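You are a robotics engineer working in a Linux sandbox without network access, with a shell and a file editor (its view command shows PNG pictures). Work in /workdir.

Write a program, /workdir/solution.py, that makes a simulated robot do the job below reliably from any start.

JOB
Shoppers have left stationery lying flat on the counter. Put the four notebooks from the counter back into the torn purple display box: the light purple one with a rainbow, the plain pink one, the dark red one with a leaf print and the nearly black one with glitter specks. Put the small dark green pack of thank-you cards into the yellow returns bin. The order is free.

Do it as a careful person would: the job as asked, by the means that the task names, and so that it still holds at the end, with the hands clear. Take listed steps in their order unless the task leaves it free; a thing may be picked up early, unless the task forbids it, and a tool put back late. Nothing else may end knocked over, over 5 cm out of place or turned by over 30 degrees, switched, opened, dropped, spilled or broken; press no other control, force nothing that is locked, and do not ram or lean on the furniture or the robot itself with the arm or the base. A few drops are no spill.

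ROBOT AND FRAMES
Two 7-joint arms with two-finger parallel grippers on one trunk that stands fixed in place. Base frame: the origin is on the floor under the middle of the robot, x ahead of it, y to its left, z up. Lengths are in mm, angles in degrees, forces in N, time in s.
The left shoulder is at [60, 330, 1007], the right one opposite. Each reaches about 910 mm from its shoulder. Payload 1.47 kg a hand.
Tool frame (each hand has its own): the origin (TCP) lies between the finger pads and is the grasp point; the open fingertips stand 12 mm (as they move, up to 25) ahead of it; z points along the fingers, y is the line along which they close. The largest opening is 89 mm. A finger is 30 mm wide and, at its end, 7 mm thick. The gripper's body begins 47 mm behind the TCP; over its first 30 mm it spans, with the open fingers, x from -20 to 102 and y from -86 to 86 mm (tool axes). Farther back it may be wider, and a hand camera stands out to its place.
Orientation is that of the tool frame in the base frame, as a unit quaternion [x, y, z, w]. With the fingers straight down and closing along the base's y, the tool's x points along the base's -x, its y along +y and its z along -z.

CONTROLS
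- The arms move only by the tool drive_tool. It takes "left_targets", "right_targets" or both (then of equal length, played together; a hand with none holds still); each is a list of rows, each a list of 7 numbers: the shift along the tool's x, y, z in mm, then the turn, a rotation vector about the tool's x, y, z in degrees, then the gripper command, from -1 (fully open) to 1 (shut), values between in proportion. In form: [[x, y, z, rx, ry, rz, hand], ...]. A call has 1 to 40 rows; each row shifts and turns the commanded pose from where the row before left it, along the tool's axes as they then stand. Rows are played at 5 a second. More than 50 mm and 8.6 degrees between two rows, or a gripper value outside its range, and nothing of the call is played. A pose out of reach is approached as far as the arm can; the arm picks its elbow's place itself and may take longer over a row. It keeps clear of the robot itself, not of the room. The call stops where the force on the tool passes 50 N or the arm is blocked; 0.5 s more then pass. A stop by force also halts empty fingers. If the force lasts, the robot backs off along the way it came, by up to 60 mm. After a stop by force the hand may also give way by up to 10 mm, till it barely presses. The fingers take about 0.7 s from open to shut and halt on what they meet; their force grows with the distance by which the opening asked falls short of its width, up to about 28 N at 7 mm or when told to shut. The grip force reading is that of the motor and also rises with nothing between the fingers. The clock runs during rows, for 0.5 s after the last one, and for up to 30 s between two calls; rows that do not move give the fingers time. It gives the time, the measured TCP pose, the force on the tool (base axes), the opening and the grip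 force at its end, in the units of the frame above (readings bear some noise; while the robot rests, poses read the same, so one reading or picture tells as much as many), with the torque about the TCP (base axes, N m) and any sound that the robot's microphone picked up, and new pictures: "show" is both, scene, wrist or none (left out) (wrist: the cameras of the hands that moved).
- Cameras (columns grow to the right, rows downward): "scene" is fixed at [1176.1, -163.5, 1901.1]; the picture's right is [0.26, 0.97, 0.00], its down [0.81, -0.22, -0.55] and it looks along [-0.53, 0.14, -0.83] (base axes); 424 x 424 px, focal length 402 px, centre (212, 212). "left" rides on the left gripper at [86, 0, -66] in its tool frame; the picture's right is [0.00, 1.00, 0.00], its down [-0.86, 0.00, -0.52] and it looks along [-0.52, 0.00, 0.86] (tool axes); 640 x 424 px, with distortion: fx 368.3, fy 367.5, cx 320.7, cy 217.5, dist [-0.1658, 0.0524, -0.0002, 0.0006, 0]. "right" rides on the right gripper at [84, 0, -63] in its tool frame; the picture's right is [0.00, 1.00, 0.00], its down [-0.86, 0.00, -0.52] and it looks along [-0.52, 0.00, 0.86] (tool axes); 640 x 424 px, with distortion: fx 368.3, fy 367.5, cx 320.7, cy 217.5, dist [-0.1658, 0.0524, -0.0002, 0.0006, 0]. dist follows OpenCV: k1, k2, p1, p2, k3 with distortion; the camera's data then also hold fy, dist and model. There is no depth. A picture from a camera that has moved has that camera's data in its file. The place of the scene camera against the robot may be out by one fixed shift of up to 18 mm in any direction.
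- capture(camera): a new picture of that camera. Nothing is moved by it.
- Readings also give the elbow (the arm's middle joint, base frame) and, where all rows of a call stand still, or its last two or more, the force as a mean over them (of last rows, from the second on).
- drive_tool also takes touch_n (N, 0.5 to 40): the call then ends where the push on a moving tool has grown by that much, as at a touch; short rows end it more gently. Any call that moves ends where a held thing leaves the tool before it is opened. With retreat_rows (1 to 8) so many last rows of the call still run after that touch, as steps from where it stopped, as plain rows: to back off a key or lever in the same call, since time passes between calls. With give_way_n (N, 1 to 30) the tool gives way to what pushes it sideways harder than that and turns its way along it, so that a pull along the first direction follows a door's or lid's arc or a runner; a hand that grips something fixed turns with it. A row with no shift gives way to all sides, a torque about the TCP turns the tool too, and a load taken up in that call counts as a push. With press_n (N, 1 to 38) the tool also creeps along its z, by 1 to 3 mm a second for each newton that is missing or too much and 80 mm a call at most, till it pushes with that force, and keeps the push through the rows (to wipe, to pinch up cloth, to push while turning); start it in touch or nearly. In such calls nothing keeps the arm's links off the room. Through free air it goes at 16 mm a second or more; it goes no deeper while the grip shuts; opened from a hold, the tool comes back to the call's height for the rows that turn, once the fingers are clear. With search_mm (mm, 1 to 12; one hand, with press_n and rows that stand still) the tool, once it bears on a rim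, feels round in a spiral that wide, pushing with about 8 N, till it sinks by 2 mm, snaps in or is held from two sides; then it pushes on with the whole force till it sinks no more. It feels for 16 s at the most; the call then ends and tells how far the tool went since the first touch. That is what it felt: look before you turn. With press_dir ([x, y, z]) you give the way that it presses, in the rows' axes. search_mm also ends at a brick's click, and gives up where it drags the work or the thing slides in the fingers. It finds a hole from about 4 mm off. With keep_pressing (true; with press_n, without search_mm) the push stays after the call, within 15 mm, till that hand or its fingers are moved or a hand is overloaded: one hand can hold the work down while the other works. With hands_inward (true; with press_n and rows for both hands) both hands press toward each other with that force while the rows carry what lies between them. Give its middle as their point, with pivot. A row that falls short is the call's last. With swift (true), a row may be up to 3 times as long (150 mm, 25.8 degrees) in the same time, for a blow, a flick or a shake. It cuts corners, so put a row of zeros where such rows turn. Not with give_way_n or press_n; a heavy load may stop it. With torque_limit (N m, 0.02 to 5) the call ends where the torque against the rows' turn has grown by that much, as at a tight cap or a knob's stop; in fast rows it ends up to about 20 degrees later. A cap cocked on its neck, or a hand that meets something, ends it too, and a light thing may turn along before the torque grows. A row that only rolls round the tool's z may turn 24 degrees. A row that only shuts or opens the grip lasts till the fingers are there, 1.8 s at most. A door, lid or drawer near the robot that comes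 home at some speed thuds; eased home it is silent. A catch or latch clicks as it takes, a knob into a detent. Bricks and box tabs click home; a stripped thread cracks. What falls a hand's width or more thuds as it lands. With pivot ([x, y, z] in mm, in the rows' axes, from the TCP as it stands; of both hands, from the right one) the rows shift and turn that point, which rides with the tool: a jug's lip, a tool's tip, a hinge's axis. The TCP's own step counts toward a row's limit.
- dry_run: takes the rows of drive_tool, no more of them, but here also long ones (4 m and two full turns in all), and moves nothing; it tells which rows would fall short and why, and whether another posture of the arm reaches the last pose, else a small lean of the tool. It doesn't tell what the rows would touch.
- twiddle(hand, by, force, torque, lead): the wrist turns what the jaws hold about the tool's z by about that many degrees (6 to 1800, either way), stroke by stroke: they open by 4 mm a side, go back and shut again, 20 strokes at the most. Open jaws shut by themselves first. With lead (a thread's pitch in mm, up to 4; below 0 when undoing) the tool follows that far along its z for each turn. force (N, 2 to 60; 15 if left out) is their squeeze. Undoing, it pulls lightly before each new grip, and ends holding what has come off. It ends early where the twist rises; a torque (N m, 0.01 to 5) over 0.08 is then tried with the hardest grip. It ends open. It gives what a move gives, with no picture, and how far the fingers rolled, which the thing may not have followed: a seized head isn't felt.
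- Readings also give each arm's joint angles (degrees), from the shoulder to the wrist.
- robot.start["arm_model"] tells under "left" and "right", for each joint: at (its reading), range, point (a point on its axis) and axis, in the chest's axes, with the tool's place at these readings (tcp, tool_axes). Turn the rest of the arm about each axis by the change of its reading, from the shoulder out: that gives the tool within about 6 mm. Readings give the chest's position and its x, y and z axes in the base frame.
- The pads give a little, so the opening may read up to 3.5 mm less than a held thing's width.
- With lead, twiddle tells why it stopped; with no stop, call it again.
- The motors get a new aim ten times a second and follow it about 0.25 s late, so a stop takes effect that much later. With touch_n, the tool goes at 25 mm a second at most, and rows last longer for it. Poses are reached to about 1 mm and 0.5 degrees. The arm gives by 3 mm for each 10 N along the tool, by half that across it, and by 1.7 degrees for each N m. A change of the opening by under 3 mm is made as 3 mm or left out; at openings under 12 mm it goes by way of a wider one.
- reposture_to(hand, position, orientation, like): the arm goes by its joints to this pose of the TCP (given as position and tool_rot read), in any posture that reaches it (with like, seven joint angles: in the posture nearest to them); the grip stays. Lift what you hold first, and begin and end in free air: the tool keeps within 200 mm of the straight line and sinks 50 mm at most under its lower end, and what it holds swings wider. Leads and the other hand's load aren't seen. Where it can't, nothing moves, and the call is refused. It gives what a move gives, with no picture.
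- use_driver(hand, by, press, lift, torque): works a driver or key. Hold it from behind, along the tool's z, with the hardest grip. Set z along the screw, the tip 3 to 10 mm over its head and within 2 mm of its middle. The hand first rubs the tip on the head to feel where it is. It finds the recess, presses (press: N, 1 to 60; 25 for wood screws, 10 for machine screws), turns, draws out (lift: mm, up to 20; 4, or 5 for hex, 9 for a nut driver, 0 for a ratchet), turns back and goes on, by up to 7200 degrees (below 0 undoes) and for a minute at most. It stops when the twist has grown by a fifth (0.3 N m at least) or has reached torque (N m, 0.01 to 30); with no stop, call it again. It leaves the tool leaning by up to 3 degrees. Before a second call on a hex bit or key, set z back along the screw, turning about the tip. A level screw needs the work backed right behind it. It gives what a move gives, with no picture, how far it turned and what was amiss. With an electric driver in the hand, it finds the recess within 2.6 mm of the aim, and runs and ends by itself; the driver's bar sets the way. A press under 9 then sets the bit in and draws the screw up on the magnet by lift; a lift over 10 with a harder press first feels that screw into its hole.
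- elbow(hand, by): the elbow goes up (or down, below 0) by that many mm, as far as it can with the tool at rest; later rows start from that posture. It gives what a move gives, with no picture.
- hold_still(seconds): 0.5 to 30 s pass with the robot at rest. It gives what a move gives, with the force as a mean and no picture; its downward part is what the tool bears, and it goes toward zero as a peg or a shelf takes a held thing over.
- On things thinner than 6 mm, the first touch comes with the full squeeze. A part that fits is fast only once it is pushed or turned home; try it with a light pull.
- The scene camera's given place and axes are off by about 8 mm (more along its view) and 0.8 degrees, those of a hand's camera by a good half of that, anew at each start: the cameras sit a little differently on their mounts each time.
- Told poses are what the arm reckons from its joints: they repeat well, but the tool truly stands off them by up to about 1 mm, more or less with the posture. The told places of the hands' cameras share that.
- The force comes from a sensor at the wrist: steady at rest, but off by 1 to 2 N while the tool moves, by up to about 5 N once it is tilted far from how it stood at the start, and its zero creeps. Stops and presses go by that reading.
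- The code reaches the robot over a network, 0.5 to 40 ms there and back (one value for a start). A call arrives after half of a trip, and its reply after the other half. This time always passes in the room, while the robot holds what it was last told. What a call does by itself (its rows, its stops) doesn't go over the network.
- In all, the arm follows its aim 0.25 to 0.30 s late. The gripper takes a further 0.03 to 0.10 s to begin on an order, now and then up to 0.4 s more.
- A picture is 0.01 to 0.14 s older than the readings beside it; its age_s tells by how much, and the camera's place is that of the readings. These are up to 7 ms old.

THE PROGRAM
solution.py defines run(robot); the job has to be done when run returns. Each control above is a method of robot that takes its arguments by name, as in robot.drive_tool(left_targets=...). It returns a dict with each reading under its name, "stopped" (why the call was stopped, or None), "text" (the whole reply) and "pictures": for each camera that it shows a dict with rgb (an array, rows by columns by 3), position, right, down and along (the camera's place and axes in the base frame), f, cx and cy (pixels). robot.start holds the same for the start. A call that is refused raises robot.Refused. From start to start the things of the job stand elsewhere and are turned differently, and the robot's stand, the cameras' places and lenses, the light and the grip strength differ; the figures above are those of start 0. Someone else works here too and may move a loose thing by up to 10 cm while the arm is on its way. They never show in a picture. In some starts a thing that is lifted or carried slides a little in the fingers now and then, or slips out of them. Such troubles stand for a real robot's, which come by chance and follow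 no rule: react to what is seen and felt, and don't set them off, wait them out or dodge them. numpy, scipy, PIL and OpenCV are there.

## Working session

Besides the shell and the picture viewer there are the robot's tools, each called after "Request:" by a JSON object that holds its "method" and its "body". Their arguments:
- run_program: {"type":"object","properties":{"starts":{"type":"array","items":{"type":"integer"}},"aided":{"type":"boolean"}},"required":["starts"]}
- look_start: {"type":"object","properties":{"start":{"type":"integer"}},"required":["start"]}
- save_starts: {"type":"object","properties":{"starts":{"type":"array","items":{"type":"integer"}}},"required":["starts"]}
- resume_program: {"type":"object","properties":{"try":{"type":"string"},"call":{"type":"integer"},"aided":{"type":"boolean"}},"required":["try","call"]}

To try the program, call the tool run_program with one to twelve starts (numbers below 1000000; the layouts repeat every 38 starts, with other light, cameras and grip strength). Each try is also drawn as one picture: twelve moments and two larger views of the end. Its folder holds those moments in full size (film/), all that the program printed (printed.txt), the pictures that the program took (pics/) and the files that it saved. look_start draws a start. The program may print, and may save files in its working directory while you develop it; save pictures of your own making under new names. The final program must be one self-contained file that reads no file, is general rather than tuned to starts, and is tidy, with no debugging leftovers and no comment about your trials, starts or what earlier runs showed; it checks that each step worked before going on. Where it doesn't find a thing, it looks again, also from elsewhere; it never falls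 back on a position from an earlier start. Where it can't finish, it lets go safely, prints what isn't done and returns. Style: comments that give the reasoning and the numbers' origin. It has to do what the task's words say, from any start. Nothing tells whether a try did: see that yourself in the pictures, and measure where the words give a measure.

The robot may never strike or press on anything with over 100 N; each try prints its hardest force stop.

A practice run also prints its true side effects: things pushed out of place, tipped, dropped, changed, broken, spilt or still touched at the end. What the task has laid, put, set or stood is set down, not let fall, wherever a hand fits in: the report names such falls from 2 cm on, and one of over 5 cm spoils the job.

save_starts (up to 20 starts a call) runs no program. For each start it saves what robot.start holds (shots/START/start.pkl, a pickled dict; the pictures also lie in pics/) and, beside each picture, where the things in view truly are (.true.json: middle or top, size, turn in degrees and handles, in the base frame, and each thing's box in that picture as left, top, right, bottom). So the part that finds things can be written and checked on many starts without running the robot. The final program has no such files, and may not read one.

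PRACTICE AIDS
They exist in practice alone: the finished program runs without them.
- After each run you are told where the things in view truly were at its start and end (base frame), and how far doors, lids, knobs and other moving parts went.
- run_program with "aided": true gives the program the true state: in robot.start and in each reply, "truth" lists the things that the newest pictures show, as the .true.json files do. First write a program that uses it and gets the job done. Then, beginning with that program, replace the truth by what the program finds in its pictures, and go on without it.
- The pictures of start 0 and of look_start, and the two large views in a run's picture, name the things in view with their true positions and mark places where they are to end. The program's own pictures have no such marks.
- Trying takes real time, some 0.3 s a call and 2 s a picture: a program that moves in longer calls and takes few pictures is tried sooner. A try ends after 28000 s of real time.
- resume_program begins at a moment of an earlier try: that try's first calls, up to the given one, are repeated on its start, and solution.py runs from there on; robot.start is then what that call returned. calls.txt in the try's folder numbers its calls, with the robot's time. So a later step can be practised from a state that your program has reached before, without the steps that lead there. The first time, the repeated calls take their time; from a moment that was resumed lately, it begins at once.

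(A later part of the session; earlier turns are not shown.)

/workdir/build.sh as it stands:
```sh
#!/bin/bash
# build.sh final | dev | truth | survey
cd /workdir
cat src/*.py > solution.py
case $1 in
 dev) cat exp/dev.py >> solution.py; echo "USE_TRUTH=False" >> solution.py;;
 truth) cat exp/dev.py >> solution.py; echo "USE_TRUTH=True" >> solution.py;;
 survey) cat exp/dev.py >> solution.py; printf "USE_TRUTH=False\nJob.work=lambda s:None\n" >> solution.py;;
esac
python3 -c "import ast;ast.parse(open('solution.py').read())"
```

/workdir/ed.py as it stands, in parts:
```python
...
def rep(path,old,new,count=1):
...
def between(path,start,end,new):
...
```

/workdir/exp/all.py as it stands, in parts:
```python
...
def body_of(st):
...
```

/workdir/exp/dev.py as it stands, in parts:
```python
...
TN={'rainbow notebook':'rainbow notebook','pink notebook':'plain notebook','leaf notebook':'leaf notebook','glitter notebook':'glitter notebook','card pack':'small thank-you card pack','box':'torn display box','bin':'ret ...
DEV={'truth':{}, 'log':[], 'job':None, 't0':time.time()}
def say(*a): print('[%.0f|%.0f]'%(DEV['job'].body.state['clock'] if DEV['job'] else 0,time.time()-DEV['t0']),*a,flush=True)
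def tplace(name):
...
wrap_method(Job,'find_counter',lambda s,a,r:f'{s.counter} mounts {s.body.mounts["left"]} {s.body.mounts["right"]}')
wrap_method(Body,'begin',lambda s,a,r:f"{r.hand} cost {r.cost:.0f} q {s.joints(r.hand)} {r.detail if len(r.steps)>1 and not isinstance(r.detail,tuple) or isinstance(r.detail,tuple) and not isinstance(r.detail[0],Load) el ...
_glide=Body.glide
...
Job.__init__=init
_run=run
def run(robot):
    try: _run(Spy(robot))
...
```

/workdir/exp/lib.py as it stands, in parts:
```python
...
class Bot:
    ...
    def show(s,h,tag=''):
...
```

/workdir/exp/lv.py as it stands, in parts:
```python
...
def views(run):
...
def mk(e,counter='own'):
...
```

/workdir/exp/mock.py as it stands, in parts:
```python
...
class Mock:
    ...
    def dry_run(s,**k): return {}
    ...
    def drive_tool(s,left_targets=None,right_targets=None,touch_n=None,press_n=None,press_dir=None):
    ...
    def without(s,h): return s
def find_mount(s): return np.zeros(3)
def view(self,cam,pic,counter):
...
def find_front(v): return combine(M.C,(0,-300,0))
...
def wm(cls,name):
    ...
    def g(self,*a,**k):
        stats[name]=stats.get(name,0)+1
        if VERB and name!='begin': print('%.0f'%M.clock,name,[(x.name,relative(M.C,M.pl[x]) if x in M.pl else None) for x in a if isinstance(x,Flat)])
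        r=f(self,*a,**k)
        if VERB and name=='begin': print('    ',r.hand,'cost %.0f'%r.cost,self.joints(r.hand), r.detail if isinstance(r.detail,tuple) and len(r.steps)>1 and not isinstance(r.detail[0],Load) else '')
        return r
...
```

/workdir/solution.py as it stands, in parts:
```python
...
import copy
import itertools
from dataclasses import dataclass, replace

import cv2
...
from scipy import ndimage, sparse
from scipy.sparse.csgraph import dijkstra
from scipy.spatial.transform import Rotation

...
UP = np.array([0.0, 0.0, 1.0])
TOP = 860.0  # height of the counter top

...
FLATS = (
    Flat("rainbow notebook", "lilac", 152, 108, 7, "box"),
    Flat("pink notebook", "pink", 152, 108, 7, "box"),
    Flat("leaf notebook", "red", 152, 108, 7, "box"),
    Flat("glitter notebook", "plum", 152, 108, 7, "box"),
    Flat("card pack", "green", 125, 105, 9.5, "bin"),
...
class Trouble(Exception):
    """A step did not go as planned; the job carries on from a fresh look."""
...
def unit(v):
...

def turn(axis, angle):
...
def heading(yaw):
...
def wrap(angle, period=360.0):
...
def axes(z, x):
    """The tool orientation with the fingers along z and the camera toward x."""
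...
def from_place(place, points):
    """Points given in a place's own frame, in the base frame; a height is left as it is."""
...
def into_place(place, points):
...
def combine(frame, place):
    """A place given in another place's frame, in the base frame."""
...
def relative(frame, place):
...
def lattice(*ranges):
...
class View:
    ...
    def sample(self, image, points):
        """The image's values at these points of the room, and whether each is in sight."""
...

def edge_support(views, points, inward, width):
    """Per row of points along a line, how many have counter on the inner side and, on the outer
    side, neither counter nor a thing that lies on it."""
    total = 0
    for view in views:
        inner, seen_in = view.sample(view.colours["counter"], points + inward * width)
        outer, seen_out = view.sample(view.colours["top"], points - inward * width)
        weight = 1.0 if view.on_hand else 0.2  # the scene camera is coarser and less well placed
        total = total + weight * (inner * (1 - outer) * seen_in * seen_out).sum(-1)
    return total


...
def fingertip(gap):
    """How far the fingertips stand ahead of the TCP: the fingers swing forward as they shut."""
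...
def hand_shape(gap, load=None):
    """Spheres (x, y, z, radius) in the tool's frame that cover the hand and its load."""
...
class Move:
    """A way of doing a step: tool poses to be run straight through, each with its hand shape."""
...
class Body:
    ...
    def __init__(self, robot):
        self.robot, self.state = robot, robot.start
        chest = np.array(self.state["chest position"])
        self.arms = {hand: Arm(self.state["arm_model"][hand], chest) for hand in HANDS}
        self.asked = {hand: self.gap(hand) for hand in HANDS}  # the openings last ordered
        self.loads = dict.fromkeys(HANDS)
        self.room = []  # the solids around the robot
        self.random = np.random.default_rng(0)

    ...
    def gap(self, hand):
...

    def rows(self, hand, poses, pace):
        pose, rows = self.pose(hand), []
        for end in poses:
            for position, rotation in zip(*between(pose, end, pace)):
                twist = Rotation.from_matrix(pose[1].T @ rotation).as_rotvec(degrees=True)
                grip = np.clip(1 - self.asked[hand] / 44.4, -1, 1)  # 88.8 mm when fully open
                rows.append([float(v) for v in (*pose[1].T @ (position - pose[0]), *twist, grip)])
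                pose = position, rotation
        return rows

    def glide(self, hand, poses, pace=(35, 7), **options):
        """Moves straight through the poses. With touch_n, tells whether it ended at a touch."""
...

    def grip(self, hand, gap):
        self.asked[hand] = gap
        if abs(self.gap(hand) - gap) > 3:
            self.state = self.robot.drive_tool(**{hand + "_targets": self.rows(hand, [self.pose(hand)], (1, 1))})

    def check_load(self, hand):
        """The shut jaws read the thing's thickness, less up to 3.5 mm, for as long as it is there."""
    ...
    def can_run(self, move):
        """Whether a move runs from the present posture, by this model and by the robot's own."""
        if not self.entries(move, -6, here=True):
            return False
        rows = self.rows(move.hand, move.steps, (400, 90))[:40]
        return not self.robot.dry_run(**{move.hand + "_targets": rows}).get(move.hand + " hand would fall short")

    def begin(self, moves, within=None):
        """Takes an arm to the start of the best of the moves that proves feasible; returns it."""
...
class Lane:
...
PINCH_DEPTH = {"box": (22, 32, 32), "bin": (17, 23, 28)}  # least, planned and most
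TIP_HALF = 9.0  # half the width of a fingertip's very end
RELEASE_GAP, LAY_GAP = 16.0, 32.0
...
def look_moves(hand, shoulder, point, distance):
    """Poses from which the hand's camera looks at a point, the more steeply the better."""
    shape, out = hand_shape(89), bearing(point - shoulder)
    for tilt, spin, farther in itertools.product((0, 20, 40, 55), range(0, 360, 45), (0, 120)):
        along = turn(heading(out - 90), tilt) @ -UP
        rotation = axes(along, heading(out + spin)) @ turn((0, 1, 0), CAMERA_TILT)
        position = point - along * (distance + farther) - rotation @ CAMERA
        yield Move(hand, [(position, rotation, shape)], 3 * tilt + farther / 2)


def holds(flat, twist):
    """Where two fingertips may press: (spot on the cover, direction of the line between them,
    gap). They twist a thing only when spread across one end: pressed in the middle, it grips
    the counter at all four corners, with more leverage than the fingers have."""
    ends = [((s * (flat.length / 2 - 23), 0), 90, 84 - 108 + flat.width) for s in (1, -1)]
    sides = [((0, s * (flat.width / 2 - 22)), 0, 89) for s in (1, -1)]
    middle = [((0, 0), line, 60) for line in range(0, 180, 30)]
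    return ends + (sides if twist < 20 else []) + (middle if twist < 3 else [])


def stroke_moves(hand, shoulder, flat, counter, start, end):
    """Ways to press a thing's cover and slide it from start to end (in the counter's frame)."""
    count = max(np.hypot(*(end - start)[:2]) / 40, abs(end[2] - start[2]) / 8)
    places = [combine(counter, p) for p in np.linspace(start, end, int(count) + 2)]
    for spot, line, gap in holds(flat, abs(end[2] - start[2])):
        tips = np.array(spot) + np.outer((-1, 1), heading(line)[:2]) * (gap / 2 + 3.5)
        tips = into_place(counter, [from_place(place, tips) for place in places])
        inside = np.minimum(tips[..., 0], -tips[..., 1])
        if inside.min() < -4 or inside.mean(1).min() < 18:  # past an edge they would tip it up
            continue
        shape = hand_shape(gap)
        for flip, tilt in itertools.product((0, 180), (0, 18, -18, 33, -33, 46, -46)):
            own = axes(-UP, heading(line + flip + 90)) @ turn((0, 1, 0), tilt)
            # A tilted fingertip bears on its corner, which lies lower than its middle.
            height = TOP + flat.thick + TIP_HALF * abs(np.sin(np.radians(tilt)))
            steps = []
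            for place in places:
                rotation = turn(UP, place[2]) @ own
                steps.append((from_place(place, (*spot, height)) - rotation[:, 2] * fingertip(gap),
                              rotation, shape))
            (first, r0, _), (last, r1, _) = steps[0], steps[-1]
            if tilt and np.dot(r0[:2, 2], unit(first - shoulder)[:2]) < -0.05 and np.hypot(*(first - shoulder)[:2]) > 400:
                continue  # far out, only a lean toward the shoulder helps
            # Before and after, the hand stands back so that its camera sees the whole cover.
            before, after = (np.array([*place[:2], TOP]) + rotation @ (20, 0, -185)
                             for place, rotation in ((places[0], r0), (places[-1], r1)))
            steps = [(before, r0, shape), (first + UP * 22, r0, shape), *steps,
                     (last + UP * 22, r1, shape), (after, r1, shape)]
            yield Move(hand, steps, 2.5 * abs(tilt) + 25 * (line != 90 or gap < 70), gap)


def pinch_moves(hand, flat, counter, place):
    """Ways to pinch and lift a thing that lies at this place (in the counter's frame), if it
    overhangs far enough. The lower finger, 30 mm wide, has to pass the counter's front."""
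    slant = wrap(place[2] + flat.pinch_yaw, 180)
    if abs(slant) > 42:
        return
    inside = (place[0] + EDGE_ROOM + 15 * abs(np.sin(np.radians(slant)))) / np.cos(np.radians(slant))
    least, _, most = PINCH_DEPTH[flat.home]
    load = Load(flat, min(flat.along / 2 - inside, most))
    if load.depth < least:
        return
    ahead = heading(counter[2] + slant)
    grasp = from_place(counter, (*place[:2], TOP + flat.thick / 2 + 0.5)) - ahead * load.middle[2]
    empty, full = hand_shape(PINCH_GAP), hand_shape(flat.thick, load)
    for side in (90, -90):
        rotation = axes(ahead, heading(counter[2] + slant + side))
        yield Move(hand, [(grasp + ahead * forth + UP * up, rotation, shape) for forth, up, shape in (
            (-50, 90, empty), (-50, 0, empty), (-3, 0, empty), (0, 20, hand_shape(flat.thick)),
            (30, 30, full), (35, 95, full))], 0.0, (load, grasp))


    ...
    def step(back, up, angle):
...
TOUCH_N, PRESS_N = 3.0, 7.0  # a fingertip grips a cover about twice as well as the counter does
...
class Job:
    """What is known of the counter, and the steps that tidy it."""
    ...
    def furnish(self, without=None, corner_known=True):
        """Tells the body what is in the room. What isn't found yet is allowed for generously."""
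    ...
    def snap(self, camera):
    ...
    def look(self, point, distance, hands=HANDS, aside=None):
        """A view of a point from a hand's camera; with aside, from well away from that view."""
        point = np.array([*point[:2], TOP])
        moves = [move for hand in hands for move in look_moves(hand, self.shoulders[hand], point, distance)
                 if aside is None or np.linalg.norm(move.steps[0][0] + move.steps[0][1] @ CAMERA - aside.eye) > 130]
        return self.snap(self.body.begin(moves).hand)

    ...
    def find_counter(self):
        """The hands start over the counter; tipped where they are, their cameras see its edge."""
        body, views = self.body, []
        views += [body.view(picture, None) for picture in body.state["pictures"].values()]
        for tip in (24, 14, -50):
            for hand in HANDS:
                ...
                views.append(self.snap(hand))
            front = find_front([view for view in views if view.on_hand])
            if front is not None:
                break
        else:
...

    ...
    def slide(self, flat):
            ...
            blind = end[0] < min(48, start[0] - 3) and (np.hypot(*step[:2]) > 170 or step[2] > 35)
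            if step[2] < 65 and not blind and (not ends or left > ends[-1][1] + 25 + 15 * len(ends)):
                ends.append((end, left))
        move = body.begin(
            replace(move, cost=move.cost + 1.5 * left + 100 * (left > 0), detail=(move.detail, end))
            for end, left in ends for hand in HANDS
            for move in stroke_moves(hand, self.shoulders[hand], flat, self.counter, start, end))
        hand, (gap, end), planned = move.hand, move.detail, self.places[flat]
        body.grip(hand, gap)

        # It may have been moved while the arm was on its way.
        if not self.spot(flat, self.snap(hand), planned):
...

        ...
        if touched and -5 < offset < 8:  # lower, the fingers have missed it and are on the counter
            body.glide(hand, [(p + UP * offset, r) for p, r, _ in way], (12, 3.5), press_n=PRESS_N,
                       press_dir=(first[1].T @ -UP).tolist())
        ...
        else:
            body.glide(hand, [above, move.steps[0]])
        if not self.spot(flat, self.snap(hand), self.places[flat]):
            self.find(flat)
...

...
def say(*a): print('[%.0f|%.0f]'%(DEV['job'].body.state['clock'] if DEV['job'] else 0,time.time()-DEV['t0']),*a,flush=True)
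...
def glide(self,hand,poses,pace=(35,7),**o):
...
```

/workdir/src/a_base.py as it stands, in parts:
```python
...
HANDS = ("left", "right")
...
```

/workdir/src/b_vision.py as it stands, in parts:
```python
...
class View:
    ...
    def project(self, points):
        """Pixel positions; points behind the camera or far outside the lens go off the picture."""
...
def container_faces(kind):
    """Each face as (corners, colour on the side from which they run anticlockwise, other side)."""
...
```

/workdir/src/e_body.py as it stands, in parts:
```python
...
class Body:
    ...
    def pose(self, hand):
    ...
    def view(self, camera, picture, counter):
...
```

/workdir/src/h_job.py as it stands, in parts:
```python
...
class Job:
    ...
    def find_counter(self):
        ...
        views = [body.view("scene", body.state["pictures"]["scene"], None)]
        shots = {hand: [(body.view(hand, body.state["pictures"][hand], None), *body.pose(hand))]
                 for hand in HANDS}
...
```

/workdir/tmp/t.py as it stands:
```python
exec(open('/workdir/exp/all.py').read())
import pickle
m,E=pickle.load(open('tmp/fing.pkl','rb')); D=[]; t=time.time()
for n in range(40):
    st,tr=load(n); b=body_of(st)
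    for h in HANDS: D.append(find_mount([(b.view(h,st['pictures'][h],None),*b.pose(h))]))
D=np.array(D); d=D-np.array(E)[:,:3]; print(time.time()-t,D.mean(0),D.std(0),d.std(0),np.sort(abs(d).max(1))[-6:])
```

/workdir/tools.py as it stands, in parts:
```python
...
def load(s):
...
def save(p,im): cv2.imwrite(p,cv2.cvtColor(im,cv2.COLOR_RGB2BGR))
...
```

```bash
cd /workdir && export OMP_NUM_THREADS=1; cat >> tmp/t.py <<'E'
i=np.argmax(abs(d).max(1)); print(i,D[i],E[i]); st,tr=load(i//2); h=HANDS[i%2]; b=body_of(st); ims=[]
for e in (D[i],E[i][:3]):
    b.mounts[h]=e; v=b.view(h,st['pictures'][h],None); p,R=b.pose(h); im=(255*(v.cam['rgb']/255.)**0.6).astype(np.uint8)
    for s in (1,-1):
        pc=p+FINGER_OUTLINE*(1,s,1)@R.T
        for uv in v.project(np.linspace(pc[:,0],pc[:,1],10)).reshape(-1,2): cv2.circle(im,np.round(uv).astype(int),1,(255,0,0),-1)
    ims.append(im[250:])
save('tmp/a.png',np.hstack(ims))
E
python3 tmp/t.py
```

```text
28.26271891593933 [-0.1  0.1 -0.1] [3.  2.8 5.6] [0.3 0.7 1.1] [0.8 0.9 0.9 1.  1.2 9.5]
64 [0.1 3.4 4. ] [ 0.  -2.  13.5  0.   0.   0.2]
```

View /workdir/tmp/a.png

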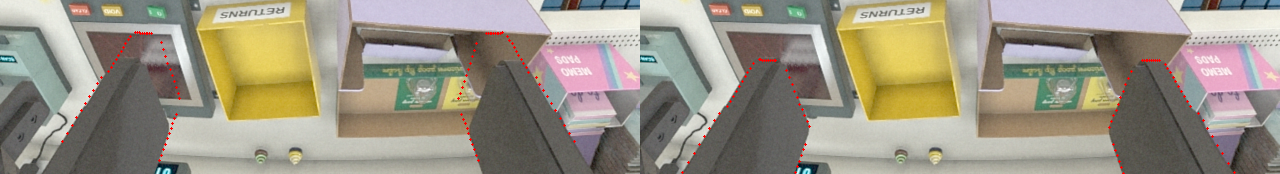

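```bash
cd /workdir && export OMP_NUM_THREADS=1; python3 - <<'E'
from ed import *
between('b','def find_mount','def edge_support','''def find_mount(views, position, rotation):
    """How far a hand's camera sits from where these views have it, going by where its black
    fingers show. They are fully open in all views; the tool's pose is that of the last one."""
    view, light = views[-1], np.max([view.light for view in views], 0)  # the brightest background
    mirror = np.array([(1, 1, 1), (1, -1, 1)])[:, None, None]
    starts, ends = np.moveaxis(position + FINGER_OUTLINE * mirror @ rotation.T, 2, 0)
    points = np.linspace(starts, ends, 10)
    out = np.cross(points - view.eye, ends - starts) * mirror[..., 1]
    out /= np.linalg.norm(out, axis=-1, keepdims=True)

    def best(shifts, width):
        moved = points - (shifts @ view.basis)[:, None, None, None]
        contrast = sum(np.tanh(view.sample(light, moved + out * w)[0] - view.sample(light, moved - out * w)[0])
                       for w in (width, width / 2)).mean((1, 2, 3))
        return contrast.max(), shifts[np.argmax(contrast)]

    found = []
    for depth in np.arange(-20, 21, 4.0):  # the error is largest along the view
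        _, shift = best(lattice(*[np.arange(-12, 13, 1.5)] * 2, [depth]), 1.8)
        found.append(best(shift + lattice(*[np.linspace(-2, 2, 9)] * 3), 0.7))
    _, shift = max(found, key=lambda f: f[0])
    return best(shift + lattice(*[np.linspace(-1, 1, 9)] * 3), 0.4)[1]


''')
between('h','''        shots = {hand:''','''            front = find_front(''','''        own = {hand: [body.view(hand, body.state["pictures"][hand], None)] for hand in HANDS}
        for tip in (24, 14, -50):
            for hand in HANDS:
                position, rotation = body.pose(hand)
                with contextlib.suppress(Trouble):
                    body.glide(hand, [(position - (2 * max(tip, 0), 0, 0), turn((0, 1, 0), tip) @ rotation)])
                own[hand].append(self.snap(hand))
                shift = find_mount(own[hand], *body.pose(hand))
                body.mounts[hand] = body.mounts[hand] + shift
                for view in own[hand]:
                    view.eye = view.eye + shift @ view.basis
            views[1:] = own["left"] + own["right"]
''')
rep('exp/mock.py','def find_mount(s)','def find_mount(*s)')
between('g','def holds(flat','def pinch_moves','''def holds(flat, twist):
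    """Where the two fingertips may press: (spot on the cover, direction of the line between them,
    cost). For a twist, spread across one end is best: pressed in the middle, a thing grips the
    counter at all four corners, with more leverage than the fingers have."""
    ends = [((s * (flat.length / 2 - 19), 0), 90, 0) for s in (1, -1)]
    sides = [((0, s * (flat.width / 2 - 19)), 0, 15 + twist) for s in (1, -1)]
    middle = [((0, 0), line, 15 + 4 * twist) for line in range(0, 180, 30)]
    return ends + sides + middle


def stroke_moves(hand, shoulder, flat, counter, start, end):
    """Ways to press a thing's cover and slide it from start to end (in the counter's frame). The
    fingers are fully open, where they are stiffest."""
    twist = abs(end[2] - start[2])
    places = np.linspace(start, end, int(max(np.hypot(*(end - start)[:2]) / 40, twist / 8)) + 2)
    places = [combine(counter, place) for place in places]
    shape = hand_shape(OPEN)
    shape[shape[:, 2] < -20, 3] += CIRCLE * (circles(start, end) > 0)
    for spot, line, cost in holds(flat, twist):
        tips = np.array(spot) + np.outer((-1, 1), heading(line)[:2]) * (OPEN / 2 + 3.5)
        tips = into_place(counter, [from_place(place, tips) for place in places])
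        inside = np.minimum(tips[..., 0], -tips[..., 1])
        if inside.min() < -4 or inside.mean(1).min() < 18:  # past an edge they would tip it up
            continue
        for flip, tilt in itertools.product((0, 180), (0, 18, -18, 33, -33, 46, -46)):
            own = axes(-UP, heading(line + flip + 90)) @ turn((0, 1, 0), tilt)
            # A tilted fingertip bears on its corner, which lies lower than its middle.
            height = TOP + flat.thick + TIP_HALF * abs(np.sin(np.radians(tilt)))
            rotations = [turn(UP, place[2]) @ own for place in places]
            steps = [(from_place(place, (*spot, height)) - rotation[:, 2] * fingertip(OPEN), rotation, shape)
                     for place, rotation in zip(places, rotations)]
            (first, r0, _), (last, r1, _) = steps[0], steps[-1]
            out = (first - shoulder)[:2]
            if r0[:2, 2] @ unit(out) < -0.05 and np.hypot(*out) > 400:
                continue  # far out, only a lean toward the shoulder helps
            # Before and after, the hand stands back so that its camera sees the whole cover.
            before, after = (np.array([*place[:2], TOP]) + rotation @ (20, 0, -185)
                             for place, rotation in ((places[0], r0), (places[-1], r1)))
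            yield Move(hand, [(before, r0, shape), (first + UP * 22, r0, shape), *steps,
                              (last + UP * 22, r1, shape), (after, r1, shape)], cost + 2.5 * abs(tilt))


def circles(start, end):
    """A thing that is sliding anyway turns with little torque. Where a stroke is too short for
    its twist, the fingers go round in so many small circles meanwhile."""
    wanted = SLIDE_PER_DEGREE * abs(end[2] - start[2]) - np.hypot(*(end - start)[:2])
    return int(np.ceil(wanted / (2 * np.pi * CIRCLE))) if wanted > 12 else 0


def circling(poses, count):
    """The poses of a stroke with that many circles laid over them."""
    if not count:
        return poses
    shares = np.linspace(0, 1, 8 * count + 3)
    ticks = np.linspace(0, 1, len(poses))
    positions = interp1d(ticks, [pose[0] for pose in poses], axis=0)(shares)
    rotations = Slerp(ticks, Rotation.from_matrix([pose[1] for pose in poses]))(shares).as_matrix()
    positions[1:-1] += [CIRCLE * heading(45 * i) for i in range(8 * count + 1)]
    return list(zip(positions, rotations))


''')
rep('a','from scipy.sparse.csgraph','from scipy.interpolate import interp1d\nfrom scipy.sparse.csgraph')
rep('a','import Rotation','import Rotation, Slerp')
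rep('g',"TIP_HALF = 9.0  # half the width of a fingertip's very end","TIP_HALF = 12.0  # half the width of a fingertip's very end\nCIRCLE, SLIDE_PER_DEGREE = 10.0, 2.4  # see circles")
rep('g','hand_shape(89)','hand_shape(OPEN)')
rep('a',"TOP = 860.0","OPEN = 88.8  # the widest opening\nTOP = 860.0")
rep('e',"1 - self.asked[hand] / 44.4, -1, 1)  # 88.8 mm when fully open","1 - 2 * self.asked[hand] / OPEN, -1, 1)")
rep('e',"self.asked = {hand: self.gap(hand) for hand in HANDS}","self.asked = dict.fromkeys(HANDS, OPEN)")
E
./build.sh dev; cat >> solution.py <<'E'
def work(self):
    body=self.body; flat=FLATS[3]
    self.furnish(flat)
    for force,kind,circ,d in ((7,0,0,45),(7,0,0,-45),(7,0,1,45),(7,0,1,-45),(12,0,0,45),(12,0,0,-45),(12,0,1,45),(12,0,1,-45),(10,1,1,45),(10,1,1,-45),(10,2,1,45),(10,2,1,-45)):
        start=relative(self.counter,self.places[flat]); end=np.array([100,-660,start[2]+d])
        move=body.begin(m for m in stroke_moves('left',self.shoulders['left'],flat,self.counter,start,end) if abs(m.cost-(0,60,195)[kind])<.1); hand=move.hand
        a=self.places[flat]
        _, above, first, *way, lifted, back = move.steps
        body.glide(hand,[above])
        body.glide(hand, [(first[0] - UP * 10, first[1])], (4, 5), touch_n=TOUCH_N)
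        offset = body.pose(hand)[0][2] - first[0][2]
        body.glide(hand, circling([(p + UP * offset, r) for p, r, _ in [first]+way],circ*circles(start,end))[1:], (12, 3.5), press_n=force)
        with contextlib.suppress(Trouble): body.glide(hand,[lifted],(12,5))
        body.glide(hand,[lifted,back]); self.spot(flat,self.snap(hand),a); b=self.places[flat]
        say('RESULT',force,kind,circ,d,'got %.1f'%wrap(b[2]-a[2],180),relative(self.counter,b))
Job.work=work
E
```

```text
(no output)
```

Request:
{"method": "run_program", "body": {"starts": [9], "aided": true}}

```text
start 9: the program ran to its end; ended at 175 s after 113 calls; force stops 0; side effects: none; picture: runs/012_start9/film.png
truly, at the start (base frame, mm): rainbow notebook middle [372.0, 198.0, 863.0], turned 171.0 degrees; torn display box top [661.0, 260.0, 863.0], turned -90.0 degrees; plain notebook middle [370.0, 420.0, 863.0], turned -12.0 degrees; leaf notebook middle [553.0, -23.0, 863.0], turned 77.0 degrees; glitter notebook middle [374.0, -179.0, 863.0], turned 13.0 degrees; small thank-you card pack middle [557.0, -434.0, 865.0], turned 114.0 degrees; returns bin middle [758.0, 15.0, 902.0], turned 92.0 degrees; torn box flap middle [555.0, 252.0, 870.0], turned to -0.0 degrees (shut 88.0, open 0.0)
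truly, at the end (base frame, mm): rainbow notebook middle [372.0, 198.0, 863.0], turned 171.0 degrees; torn display box top [661.0, 260.0, 863.0], turned -90.0 degrees; plain notebook middle [370.0, 420.0, 863.0], turned -12.0 degrees; leaf notebook middle [553.0, -23.0, 863.0], turned 77.0 degrees; glitter notebook middle [422.0, -181.0, 863.0], turned 14.0 degrees; small thank-you card pack middle [557.0, -434.0, 865.0], turned 114.0 degrees; returns bin middle [758.0, 15.0, 902.0], turned 92.0 degrees
truly, parts that move: torn box flap turns from 88 (shut) to 0 (open) degrees: -0 at the start, -0 to -0 on the way, -0 at the end; top stock chest drawer slides from 0 (shut) to 615 (open) mm: 0 at the start, 0 to 0 on the way, 0 at the end; price checker switch turns from -12 (shut) to 12 (open) degrees: 12 at the start, 12 to 12 on the way, 12 at the end; void key slides from 0 (shut) to 3 (open) mm: -0 at the start, -0 to -0 on the way, -0 at the end; clear key slides from 0 (shut) to 3 (open) mm: -0 at the start, -0 to -0 on the way, -0 at the end; print key slides from 0 (shut) to 3 (open) mm: -0 at the start, -0 to -0 on the way, -0 at the end; label printer lid turns from 0 (shut) to 110 (open) degrees: -0 at the start, -0 to -0 on the way, -0 at the end
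9|102]   glide press_n  off [ 3.  -2.9 -0.5] F [3.4, -1.5, 11.3] gap 89.6
[112|105]   see glitter notebook [14] err [ 0.9 -1.5 -0.2] [ 100.5 -659.7  152.5]
[112|105]   edge 1.5
[112|105] RESULT 12 0 1 45 got 45.3 [  99.  -659.7  152.5]
[112|106]   begin -> left cost 0 q [50.5 38.9  6.9 49.  -4.4 92.3 28.5] None
[116|109]   glide touch_n touched off [-0.2  0.1  9.9] F [-0.4, 0.4, 0.8] gap 88.8
[120|113]   glide press_n  off [ 3.6 -1.6 -0.6] F [3.8, -1.4, 10.6] gap 89.6
[123|116]   see glitter notebook [15] err [ 0.4 -2.3  0.1] [ 101.5 -660.5  107.8]
[123|116]   edge -1.0
[123|116] RESULT 12 0 1 -45 got -44.7 [ 102.5 -660.5  107.8]
[126|119]   begin -> left cost 60 q [45.8 35.9 12.5 54.7 -7.4 90.2 74.1] None
[130|121]   glide touch_n touched off [-0.5  0.1 10. ] F [-0.1, -0.1, 0.5] gap 88.8
[134|126]   glide press_n  off [ 2.8 -2.8 -1.2] F [2.3, -1.6, 8.6] gap 90.0
[137|129]   see glitter notebook [16] err [0.8 0.5 0.1] [  99.9 -663.7  147.8]
[137|129]   edge 0.5
[137|129] RESULT 10 1 1 45 got 40.0 [  99.4 -663.7  147.8]
[138|130]   begin -> left cost 60 q [ 49.2  31.7   6.5  60.8  -3.4  88.  112.8] None
[142|133]   glide touch_n touched off [0.4 0.2 9.9] F [-0.1, 0.7, 0.2] gap 88.8
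[146|137]   glide press_n  off [ 2.5 -2.6 -1. ] F [3.0, -1.9, 8.4] gap 90.0
[148|140]   see glitter notebook [17] err [ 2.  -1.  -0.9] [ 103.6 -665.3  103.8]
[148|140]   edge 1.5
[148|140] RESULT 10 1 1 -45 got -44.0 [ 102.1 -665.3  103.8]
[150|142]   begin -> left cost 195 q [45.9 38.1 13.5 51.  -8.2 91.6 70.3] None
[154|145]   glide touch_n touched off [-0.1 -0.1  9.7] F [0.4, -0.4, 0.1] gap 88.8
[158|150]   glide press_n  off [ 2.2 -2.  -0.6] F [1.3, -0.8, 9.0] gap 90.0
[160|152]   see glitter notebook [18] err [ 0.9  0.1 -0.3] [ 102.  -662.2  148.4]
[160|152]   edge -1.0
[160|152] RESULT 10 2 1 45 got 44.6 [ 103.  -662.2  148.4]
[160|154]   begin -> left cost 195 q [ 49.7  31.2   4.5  61.6  -2.   87.5 112.9] None
[165|157]   glide touch_n touched off [ 0.4 -0.4  9.7] F [0.2, 0.2, 0.6] gap 88.8
[170|161]   glide press_n  off [ 1.6 -2.5 -0.7] F [0.8, -1.1, 8.8] gap 90.0
[172|164]   see glitter notebook [19] err [ 1.7 -1.3  0.3] [ 101.7 -664.5  104. ]
[172|164]   edge 0.5
[172|164] RESULT 10 2 1 -45 got -44.4 [ 101.2 -664.5  104. ]
Not done: the rainbow notebook is not in the box.
Not done: the pink notebook is not in the box.
Not done: the leaf notebook is not in the box.
Not done: the glitter notebook is not in the box.
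Not done: the card pack is not in the bin.
[175|166] end
```

```bash
cd /workdir && grep -E "RESULT|STOP|hop|REFU|mounts|see|Error" $(ls -d runs/* | tail -1)/printed.txt | cut -c1-150
```

```text
[10|10]   find_counter -> [315.5 481.7   0.3] mounts [-1.5  3.8  2.8] [-2.2  1.   8.5]
[10|12]   see box [0, 1, 3, 2, 4, 5] err [ 5.7 -5.6  2.3]
[14|16]   see box [6] err [ 5.7 -1.6  2.3]
[14|16]   see bin [0, 1, 3, 2, 4, 5] err [-0.  -6.  -1.7]
[21|22]   see bin [7] err [-8.   2.   2.3]
[21|22]   see rainbow notebook [0, 1, 3, 2, 4, 5, 6, 7] err [-1.9  0.2  0.2] [  53.1 -283.8   81. ]
[21|22]   see pink notebook [0, 1, 3, 2, 4, 5, 6, 7] err [-0.4  0.1 -0.5] [ 53.8 -61.8  77.2]
[21|22]   see leaf notebook [0, 1, 3, 2, 4, 5, 6, 7] err [-0.3 -2.6  0.4] [ 234.6 -508.5  167.1]
[21|22]   see glitter notebook [0, 1, 3, 2, 4, 5, 6, 7] err [-3.4  0.1 -0.5] [  51.6 -660.9  102.2]
[21|22]   see card pack [0, 1, 3, 2, 4, 5, 6, 7] err [ 0.9 -0.8  0.3] [ 237.6 -917.7  114. ]
[39|36]   see glitter notebook [8] err [ 0.7 -2.3  0. ] [ 102.7 -660.5  143.7]
[39|36] RESULT 7 0 0 45 got 41.5 [ 100.2 -660.5  143.7]
[51|47]   see glitter notebook [9] err [-0.3 -2.6  0.3] [  95.2 -662.8  111. ]
[51|47] RESULT 7 0 0 -45 got -32.7 [  96.2 -662.8  111. ]
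[64|58]   see glitter notebook [10] err [ 1.3 -2.  -0.1] [  99.9 -661.2  155.6]
[64|58] RESULT 7 0 1 45 got 44.6 [  98.9 -661.2  155.6]
[75|70]   see glitter notebook [11] err [ 0.2 -2.7 -0.1] [ 100.8 -661.9  110.6]
[75|70] RESULT 7 0 1 -45 got -45.0 [ 101.8 -661.9  110.6]
[84|79]   STOP drive_tool stopped in row 3 (left hand): the held thing left the tool; the commanded pose is now the measured one
[87|81]   see glitter notebook [12] err [ 1.2 -1.7 -0.1] [ 106.8 -656.9  139.6]
[87|81] RESULT 12 0 0 45 got 29.0 [ 104.8 -656.9  139.6]
[96|91]   STOP drive_tool stopped in row 2 (left hand): the held thing left the tool; the commanded pose is now the measured one
[99|93]   see glitter notebook [13] err [-0.9 -1.9 -0.5] [  94.7 -663.1  107.2]
[99|93] RESULT 12 0 0 -45 got -32.4 [  96.7 -663.1  107.2]
[112|105]   see glitter notebook [14] err [ 0.9 -1.5 -0.2] [ 100.5 -659.7  152.5]
[112|105] RESULT 12 0 1 45 got 45.3 [  99.  -659.7  152.5]
[123|116]   see glitter notebook [15] err [ 0.4 -2.3  0.1] [ 101.5 -660.5  107.8]
[123|116] RESULT 12 0 1 -45 got -44.7 [ 102.5 -660.5  107.8]
[137|129]   see glitter notebook [16] err [0.8 0.5 0.1] [  99.9 -663.7  147.8]
[137|129] RESULT 10 1 1 45 got 40.0 [  99.4 -663.7  147.8]
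[148|140]   see glitter notebook [17] err [ 2.  -1.  -0.9] [ 103.6 -665.3  103.8]
[148|140] RESULT 10 1 1 -45 got -44.0 [ 102.1 -665.3  103.8]
[160|152]   see glitter notebook [18] err [ 0.9  0.1 -0.3] [ 102.  -662.2  148.4]
[160|152] RESULT 10 2 1 45 got 44.6 [ 103.  -662.2  148.4]
[172|164]   see glitter notebook [19] err [ 1.7 -1.3  0.3] [ 101.7 -664.5  104. ]
[172|164] RESULT 10 2 1 -45 got -44.4 [ 101.2 -664.5  104. ]
```

```bash
cd /workdir && export OMP_NUM_THREADS=1; python3 - <<'E'
from ed import *
rep('g','0, 15 + twist) for','0, 10 + twist / 3) for')
rep('g','line, 15 + 4 * twist) for','line, 10 + twist / 2) for')
between('e','    def rows(self','    def grip(self','''    def track(self, hand, poses, pace):
        """The poses with so many put in between that none is over pace (mm, degrees) away."""
        return [pose for start, end in zip([self.pose(hand), *poses], poses)
                for pose in zip(*between(start, end, pace))]

    def rows(self, hand, track):
        grip = np.clip(1 - 2 * self.asked[hand] / OPEN, -1, 1)
        rows = []
        for (start, own), (end, rotation) in zip([self.pose(hand), *track], track):
            twist = Rotation.from_matrix(own.T @ rotation).as_rotvec(degrees=True)
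            rows.append([float(v) for v in (*own.T @ (end - start), *twist, grip)])
        return {hand + "_targets": rows[:40]}

    def glide(self, hand, poses, pace=(35, 7), **options):
        """Moves straight through the poses. With touch_n, tells whether it ended at a touch."""
        track = self.track(hand, poses, pace)
        while track:
            self.state = self.robot.drive_tool(**self.rows(hand, track), **options)
            self.check_load(hand)
            stopped, played = self.state["stopped"], 40
            if stopped and "left the tool" in stopped:
                # With the load still there, or none to lose, the robot has mistaken a pressed
                # thing for a held one.
                played = int(re.search(r"row (\\d+)|$", stopped)[1] or 1)
                if played >= len(track):
                    track, poses = [], [self.pose(hand)]
            elif stopped and "touch_n" in options:
                return True
            elif stopped:
                raise Trouble(stopped)
            track = self.track(hand, track[played:], (pace[0] + 6, pace[1] + 1))
        if np.linalg.norm(self.pose(hand)[0] - poses[-1][0]) > 12:
            raise Trouble(f"the {hand} hand fell short")
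        return False

''')
rep('e','self.robot.drive_tool(**{hand + "_targets": self.rows(hand, [self.pose(hand)], (1, 1))})','self.robot.drive_tool(**self.rows(hand, [self.pose(hand)]))')
rep('e','''        rows = self.rows(move.hand, move.steps, (400, 90))[:40]
        return not self.robot.dry_run(**{move.hand + "_targets": rows}).get(move.hand + " hand would fall short")''','''        rows = self.rows(move.hand, self.track(move.hand, move.steps, (400, 90)))
        return not self.robot.dry_run(**rows).get(move.hand + " hand would fall short")''')
rep('a','import itertools\n','import itertools\nimport re\n')
rep('h','''        return self.snap(self.body.begin(moves).hand)''','''        hand = self.body.begin(moves).hand
        if self.body.loads[hand] is None:
            self.body.grip(hand, OPEN)
        return self.snap(hand)''')
rep('h','if step[2] < 65 and','if step[2] < 95 and')
rep('h','detail=(move.detail, end))','detail=end)')
rep('h','hand, (gap, end), planned =','hand, end, planned =')
rep('h','body.grip(hand, gap)\n\n        # It may','body.grip(hand, OPEN)\n\n        # It may')
between('h','''            body.glide(hand, [(p + UP * offset''','''        else:
            body.glide(hand, [above, move''','''            way = circling([(p + UP * offset, r) for p, r, _ in (first, *way)], circles(start, end))
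            body.glide(hand, way[1:], (12, 3.5), press_n=PRESS_N, press_dir=(first[1].T @ -UP).tolist())
            self.places[flat] = combine(self.counter, end)
            body.glide(hand, [lifted], (12, 5))
            body.glide(hand, [back])
''')
rep('exp/dev.py',"r.detail if len(r.steps)>1 and not isinstance(r.detail,tuple) or isinstance(r.detail,tuple) and not isinstance(r.detail[0],Load) else ''","r.detail if r.detail is not None and not isinstance(r.detail[0],Load) else ''")
rep('exp/mock.py',"r.detail if isinstance(r.detail,tuple) and len(r.steps)>1 and not isinstance(r.detail[0],Load) else ''","r.detail if r.detail is not None and not isinstance(r.detail[0],Load) else ''")
rep('exp/mock.py','d*=0.92','d*=0.98')
rep('exp/dev.py',"def say(*a): print(","OUT=[]\ndef say(*a): OUT.append(a and ' '.join(['[%.0f|%.0f]'%(DEV['job'].body.state['clock'] if DEV['job'] else 0,time.time()-DEV['t0']),*map(str,a)])); open('log.txt','a').write(OUT[-1]+'\\n')\ndef say0(*a): print(")
rep('exp/dev.py',"_run=run\n","import builtins\ndef print(*a,**k): builtins.print(*a,**k); say('PRINT',*a)\n_run=run\n")
E
./build.sh survey; sed -i 's/^    for flat in FLATS:\n        if flat not in job.done//' solution.py; cat >> solution.py <<'E'
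def print(*a,**k):
    if not str(a[0]).startswith('Not done'): builtins.print(*a); say('PRINT',*a)
E
(nohup python3 exp/mock.py $(seq 0 37) > tmp/mock_all.txt 2>&1 &)
```

```text
(no output)
```

Request:
{"method": "run_program", "body": {"starts": [0,1,2,4], "aided": true}}

```text
start 0: the program ran to its end; ended at 25 s after 18 calls; force stops 0; side effects: none; picture: runs/013_start0/film.png
truly, at the start (base frame, mm): rainbow notebook middle [469.0, 19.0, 863.0], turned 139.0 degrees; torn display box top [602.0, 263.0, 863.0], turned -45.0 degrees; plain notebook middle [305.0, 194.0, 863.0], turned -38.0 degrees; leaf notebook middle [608.0, -85.0, 863.0], turned -45.0 degrees; glitter notebook middle [733.0, -184.0, 863.0], turned 36.0 degrees; small thank-you card pack middle [839.0, -391.0, 865.0], turned 132.0 degrees; returns bin middle [764.0, 71.0, 902.0], turned -45.0 degrees
truly, at the end (base frame, mm): rainbow notebook middle [469.0, 19.0, 863.0], turned 139.0 degrees; torn display box top [602.0, 263.0, 863.0], turned -45.0 degrees; plain notebook middle [305.0, 194.0, 863.0], turned -38.0 degrees; leaf notebook middle [608.0, -85.0, 863.0], turned -45.0 degrees; glitter notebook middle [733.0, -184.0, 863.0], turned 36.0 degrees; small thank-you card pack middle [839.0, -391.0, 865.0], turned 132.0 degrees; returns bin middle [764.0, 71.0, 902.0], turned -45.0 degrees
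truly, parts that move: torn box flap turns from 88 (shut) to 0 (open) degrees: -0 at the start, -0 to -0 on the way, -0 at the end; top stock chest drawer slides from 0 (shut) to 615 (open) mm: 0 at the start, 0 to 0 on the way, 0 at the end; price checker switch turns from -12 (shut) to 12 (open) degrees: 12 at the start, 12 to 12 on the way, 12 at the end; void key slides from 0 (shut) to 3 (open) mm: -0 at the start, -0 to -0 on the way, -0 at the end; clear key slides from 0 (shut) to 3 (open) mm: -0 at the start, -0 to -0 on the way, -0 at the end

start 1: the program ran to its end; ended at 20 s after 16 calls; force stops 0; side effects: none; picture: runs/013_start1/film.png
truly, at the start (base frame, mm): rainbow notebook middle [297.0, -330.0, 863.0], turned -7.0 degrees; torn display box top [511.0, -240.0, 863.0], turned -90.0 degrees; plain notebook middle [249.0, -79.0, 863.0], turned -77.0 degrees; leaf notebook middle [270.0, -490.0, 863.0], turned -90.0 degrees; glitter notebook middle [293.0, -649.0, 863.0], turned 74.0 degrees; small thank-you card pack middle [250.0, -931.0, 865.0], turned 18.0 degrees; returns bin middle [565.0, -502.0, 902.0], turned 3.0 degrees; pencil tin tray middle [637.0, 158.0, 1225.0], turned -90.0 degrees; torn box flap middle [405.0, -248.0, 870.0], turned to -0.0 degrees (shut 88.0, open 0.0); torn display box middle [510.0, -240.0, 944.0], turned -90.0 degrees; memo pad middle [610.0, 75.0, 926.0], turned -90.0 degrees; memo pad middle [623.0, 71.0, 926.0], turned -90.0 degrees
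truly, at the end (base frame, mm): rainbow notebook middle [297.0, -330.0, 863.0], turned -7.0 degrees; torn display box top [511.0, -240.0, 863.0], turned -90.0 degrees; plain notebook middle [249.0, -79.0, 863.0], turned -77.0 degrees; leaf notebook middle [270.0, -490.0, 863.0], turned -90.0 degrees; glitter notebook middle [293.0, -649.0, 863.0], turned 74.0 degrees; small thank-you card pack middle [250.0, -931.0, 865.0], turned 18.0 degrees; returns bin middle [565.0, -502.0, 902.0], turned 3.0 degrees
truly, parts that move: torn box flap turns from 88 (shut) to 0 (open) degrees: -0 at the start, -0 to -0 on the way, -0 at the end; price checker switch turns from -12 (shut) to 12 (open) degrees: 12 at the start, 12 to 12 on the way, 12 at the end; void key slides from 0 (shut) to 3 (open) mm: -0 at the start, -0 to -0 on the way, -0 at the end; clear key slides from 0 (shut) to 3 (open) mm: -0 at the start, -0 to -0 on the way, -0 at the end

start 2: the program ran to its end; ended at 27 s after 19 calls; force stops 0; side effects: none; picture: runs/013_start2/film.png
truly, at the start (base frame, mm): rainbow notebook middle [394.0, 36.0, 863.0], turned 122.0 degrees; torn display box top [491.0, 208.0, 863.0], turned 139.0 degrees; plain notebook middle [247.0, 167.0, 863.0], turned 50.0 degrees; leaf notebook middle [512.0, -68.0, 863.0], turned 134.0 degrees; glitter notebook middle [640.0, -209.0, 863.0], turned -41.0 degrees; small thank-you card pack middle [807.0, -322.0, 865.0], turned -90.0 degrees; returns bin middle [754.0, 112.0, 902.0], turned 125.0 degrees; torn display box middle [491.0, 209.0, 944.0], turned 139.0 degrees
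truly, at the end (base frame, mm): rainbow notebook middle [394.0, 36.0, 863.0], turned 122.0 degrees; torn display box top [491.0, 208.0, 863.0], turned 139.0 degrees; plain notebook middle [247.0, 167.0, 863.0], turned 50.0 degrees; leaf notebook middle [512.0, -68.0, 863.0], turned 134.0 degrees; glitter notebook middle [640.0, -209.0, 863.0], turned -41.0 degrees; small thank-you card pack middle [807.0, -322.0, 865.0], turned -90.0 degrees; returns bin middle [754.0, 112.0, 902.0], turned 125.0 degrees
truly, parts that move: torn box flap turns from 88 (shut) to 0 (open) degrees: -0 at the start, -0 to -0 on the way, -0 at the end; top stock chest drawer slides from 0 (shut) to 615 (open) mm: 0 at the start, 0 to 0 on the way, 0 at the end; price checker switch turns from -12 (shut) to 12 (open) degrees: 12 at the start, 12 to 12 on the way, 12 at the end; void key slides from 0 (shut) to 3 (open) mm: -0 at the start, -0 to -0 on the way, -0 at the end; clear key slides from 0 (shut) to 3 (open) mm: -0 at the start, -0 to -0 on the way, -0 at the end

start 4: the program ran to its end; ended at 22 s after 17 calls; force stops 0; side effects: none; picture: runs/013_start4/film.png
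truly, at the start (base frame, mm): rainbow notebook middle [337.0, 112.0, 863.0], turned 86.0 degrees; torn display box top [595.0, 293.0, 863.0], turned -86.0 degrees; plain notebook middle [336.0, 246.0, 863.0], turned -88.0 degrees; leaf notebook middle [370.0, -40.0, 863.0], turned -90.0 degrees; glitter notebook middle [397.0, -182.0, 863.0], turned 99.0 degrees; small thank-you card pack middle [476.0, -459.0, 865.0], turned -165.0 degrees; returns bin middle [572.0, 23.0, 902.0], turned 98.0 degrees; torn box flap middle [490.0, 277.0, 870.0], turned to -0.0 degrees (shut 88.0, open 0.0); price checker switch middle [556.0, -213.0, 899.0], turned to 12.0 degrees (shut -12.0, open 12.0); torn display box middle [594.0, 293.0, 944.0], turned -86.0 degrees; void key middle [556.0, -290.0, 898.0], slid to -0.0 (shut 0.0, open 3.0); clear key middle [556.0, -350.0, 898.0], slid to -0.0 (shut 0.0, open 3.0)
truly, at the end (base frame, mm): rainbow notebook middle [337.0, 112.0, 863.0], turned 86.0 degrees; torn display box top [595.0, 293.0, 863.0], turned -86.0 degrees; plain notebook middle [336.0, 246.0, 863.0], turned -88.0 degrees; leaf notebook middle [370.0, -40.0, 863.0], turned -90.0 degrees; glitter notebook middle [397.0, -182.0, 863.0], turned 99.0 degrees; small thank-you card pack middle [476.0, -459.0, 865.0], turned -165.0 degrees; returns bin middle [572.0, 23.0, 902.0], turned 98.0 degrees
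truly, parts that move: torn box flap turns from 88 (shut) to 0 (open) degrees: -0 at the start, -0 to -0 on the way, -0 at the end; price checker switch turns from -12 (shut) to 12 (open) degrees: 12 at the start, 12 to 12 on the way, 12 at the end; void key slides from 0 (shut) to 3 (open) mm: -0 at the start, -0 to -0 on the way, -0 at the end; clear key slides from 0 (shut) to 3 (open) mm: -0 at the start, -0 to -0 on the way, -0 at the end
```

```bash
cd /workdir && for s in 0 1 2 4; do echo "== $s"; grep -vE "begin|find_home|call" runs/013_start$s/log.txt | sed 's/\[[0-9, ]*\] err/err/' | cut -c1-110; done; cat tmp/mock_all.txt | cut -c1-200
```

```text
== 0
[10|12]   find_counter -> [196.6 179.6  45. ] mounts [-2.2  0.5 -7.2] [ -1.5  -2.  -15. ]
[10|17]   see box err [8.2 2.  2.5]
[17|24]   see box err [4.2 6.  2.5]
[17|25]   see bin err [ 18.3  -9.5 -14. ]
[20|28]   see bin err [7.3 8.5 1. ]
[20|29]   see rainbow notebook err [-2.5 -1.5  0.3] [  76.3 -305.5    4.4]
[20|29]   see pink notebook err [ 0.2  2.7 -0.1] [ 89.  -64.7   6.9]
[20|29]   see leaf notebook err [-0.3 -1.7 -0.3] [ 102.4 -479.    -0.3]
[20|29]   see glitter notebook err [ 4.2  3.9 -0. ] [ 128.  -636.6   81. ]
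[20|29]   see card pack err [-11.6  -6.3  -0.8] [  38.1 -853.9   86.2]
[25|32] end
== 1
[10|11]   find_counter -> [168.9  -9.3  -0.5] mounts [1.  2.5 1.2] [-4.2 -1.8  3.5]
[10|18]   see box err [ 5.2 -4.1  2.5]
[14|22]   see box err [11.2 -0.1  1.5]
[14|24]   see bin err [ -2.  -27.5   0.5]
[17|27]   see bin err [5.  6.5 0. ]
[17|28]   see rainbow notebook err [-2.9  2.3  0.3] [ 127.7 -317.4   83.8]
[17|28]   see pink notebook err [-2.1  0.6 -0.3] [ 78.5 -68.4  13.2]
[17|28]   see leaf notebook err [-5.1  2.2 -0.5] [  99.7 -477.7    0. ]
[17|28]   see glitter notebook err [-6.3  3.2 -0.1] [ 122.8 -635.5  164.3]
[17|29]   see card pack err [ 19.3 -12.3   0. ] [ 107.7 -933.1   18.4]
[20|31] end
== 2
[10|11]   find_counter -> [126.9 176.2  45.2] mounts [0.8 6.  2.8] [ 6.2 -0.2  4.2]
[10|17]   see box err [ 0.8 -0.3  1.7]
[19|26]   see box err [ 1.8 -2.3  1.7]
[19|27]   see bin err [ 3.9 -2.4 -4.3]
[24|32]   see bin err [-3.1 -0.4  0.7]
[24|33]   see rainbow notebook err [-3.   1.1 -0.5] [  87.2 -285.5  166.2]
[24|33]   see pink notebook err [-2.8 -0.4  0.5] [ 75.8 -90.   95.3]
[24|33]   see leaf notebook err [-4.7  0.7  0.3] [  95.  -441.5   -1. ]
[24|33]   see glitter notebook err [-2.3  2.3 -0. ] [  87.9 -632.3    3.8]
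[24|33]   see card pack err [-6.2  2.8 -0.1] [ 122.9 -827.3   44.7]
[27|35] end
== 4
[10|12]   find_counter -> [271.5 439.4  -0.1] mounts [ 1.  -5.5  3.5] [ 7.8 -4.5 -3.2]
[10|17]   see box err [ 6.1 -1.3  1.4]
[16|22]   see box err [ 1.1 -4.3  3.9]
[16|24]   see bin err [ 3.5 -2.2 -2.1]
[19|28]   see bin err [-6.5 -2.2 -1.1]
[19|28]   see rainbow notebook err [ 3.7  3.4 -0.5] [  69.9 -323.9   -4.4]
[19|28]   see pink notebook err [-4.1  2.9 -0.6] [  60.9 -190.4    1.6]
[19|29]   see leaf notebook err [0.  2.  0.2] [  99.6 -477.2    0.3]
[19|29]   see glitter notebook err [-0.1  6.  -0.1] [ 126.8 -615.1    9.1]
[19|29]   see card pack err [-0.7  5.5 -0.1] [ 205.8 -892.5   15. ]
[22|31] end
0 done 5 {'begin': 27, 'route_t': 3.1, 'slide': 9, 'pinch': 5, 'stand': 4, 'lay': 1} clock 292 calls 162 cpu 46
```

```bash
cd /workdir && export OMP_NUM_THREADS=1; cat >> exp/lv.py <<'E'
def tp(e,name):
    n={'box':'torn display box','bin':'returns bin'}.get(name) or TN[name]
    t=e['truth'].get(n)
    return None if t is None else np.array([*t.get('top',t.get('centre'))[:2],t['yaw']+(0. if name=='card pack' else 90.)])
def overlay(v,kind,place,im=None,col=(255,0,0),sc=2):
    if im is None: im=cv2.resize(v.cam['rgb'],None,fx=sc,fy=sc,interpolation=cv2.INTER_CUBIC)
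    for f in container_faces(kind)[0]:
        for a,b in zip(f,np.roll(f,-1,0)):
            for uv in v.project(from_place(place,np.linspace(a,b,25))): cv2.circle(im,np.round((uv+.5)*sc-.5).astype(int),1,col,-1)
    return im
E
cat > tmp/t.py <<'E'
exec(open('/workdir/exp/lv.py').read())
ims=[]
for r,k,i in (('013_start1','box',6),('013_start4','box',6),('013_start0','bin',7),('013_start1','bin',7)):
    L=views(r); v=mk(L[i]); ims.append(cv2.resize(overlay(v,k,tp(L[i],k))[:760,140:1140],None,fx=.7,fy=.7,interpolation=cv2.INTER_AREA))
save('tmp/a.png',np.vstack([np.hstack(ims[:2]),np.hstack(ims[2:])]))
print(L[6]['truth']['torn display box'],L[6]['truth'].get('torn box flap'),L[7]['truth']['returns bin'])
E
python3 tmp/t.py
```

```text
{'name': 'torn display box', 'centre': [510.0, -240.0, 944.0], 'size': [258.0, 158.0, 168.0], 'yaw': -90.0, 'tilt': 0, 'foot_top_z': [860.0, 1028.0]} {'name': 'torn box flap', 'centre': [405.0, -248.0, 870.0], 'handles': [[377.0, -246.0, 868.0]], 'moves': 'turns', 'axis': [-0.04, 1.0, 0.0], 'pivot': [432.0, -169.0, 862.0], 'now': -0.0, 'shut_open': [88.0, 0.0]} {'name': 'returns bin', 'centre': [565.0, -502.0, 902.0], 'size': [170.0, 200.0, 85.0], 'yaw': 3.0, 'tilt': 0, 'foot_top_z': [860.0, 945.0]}
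```

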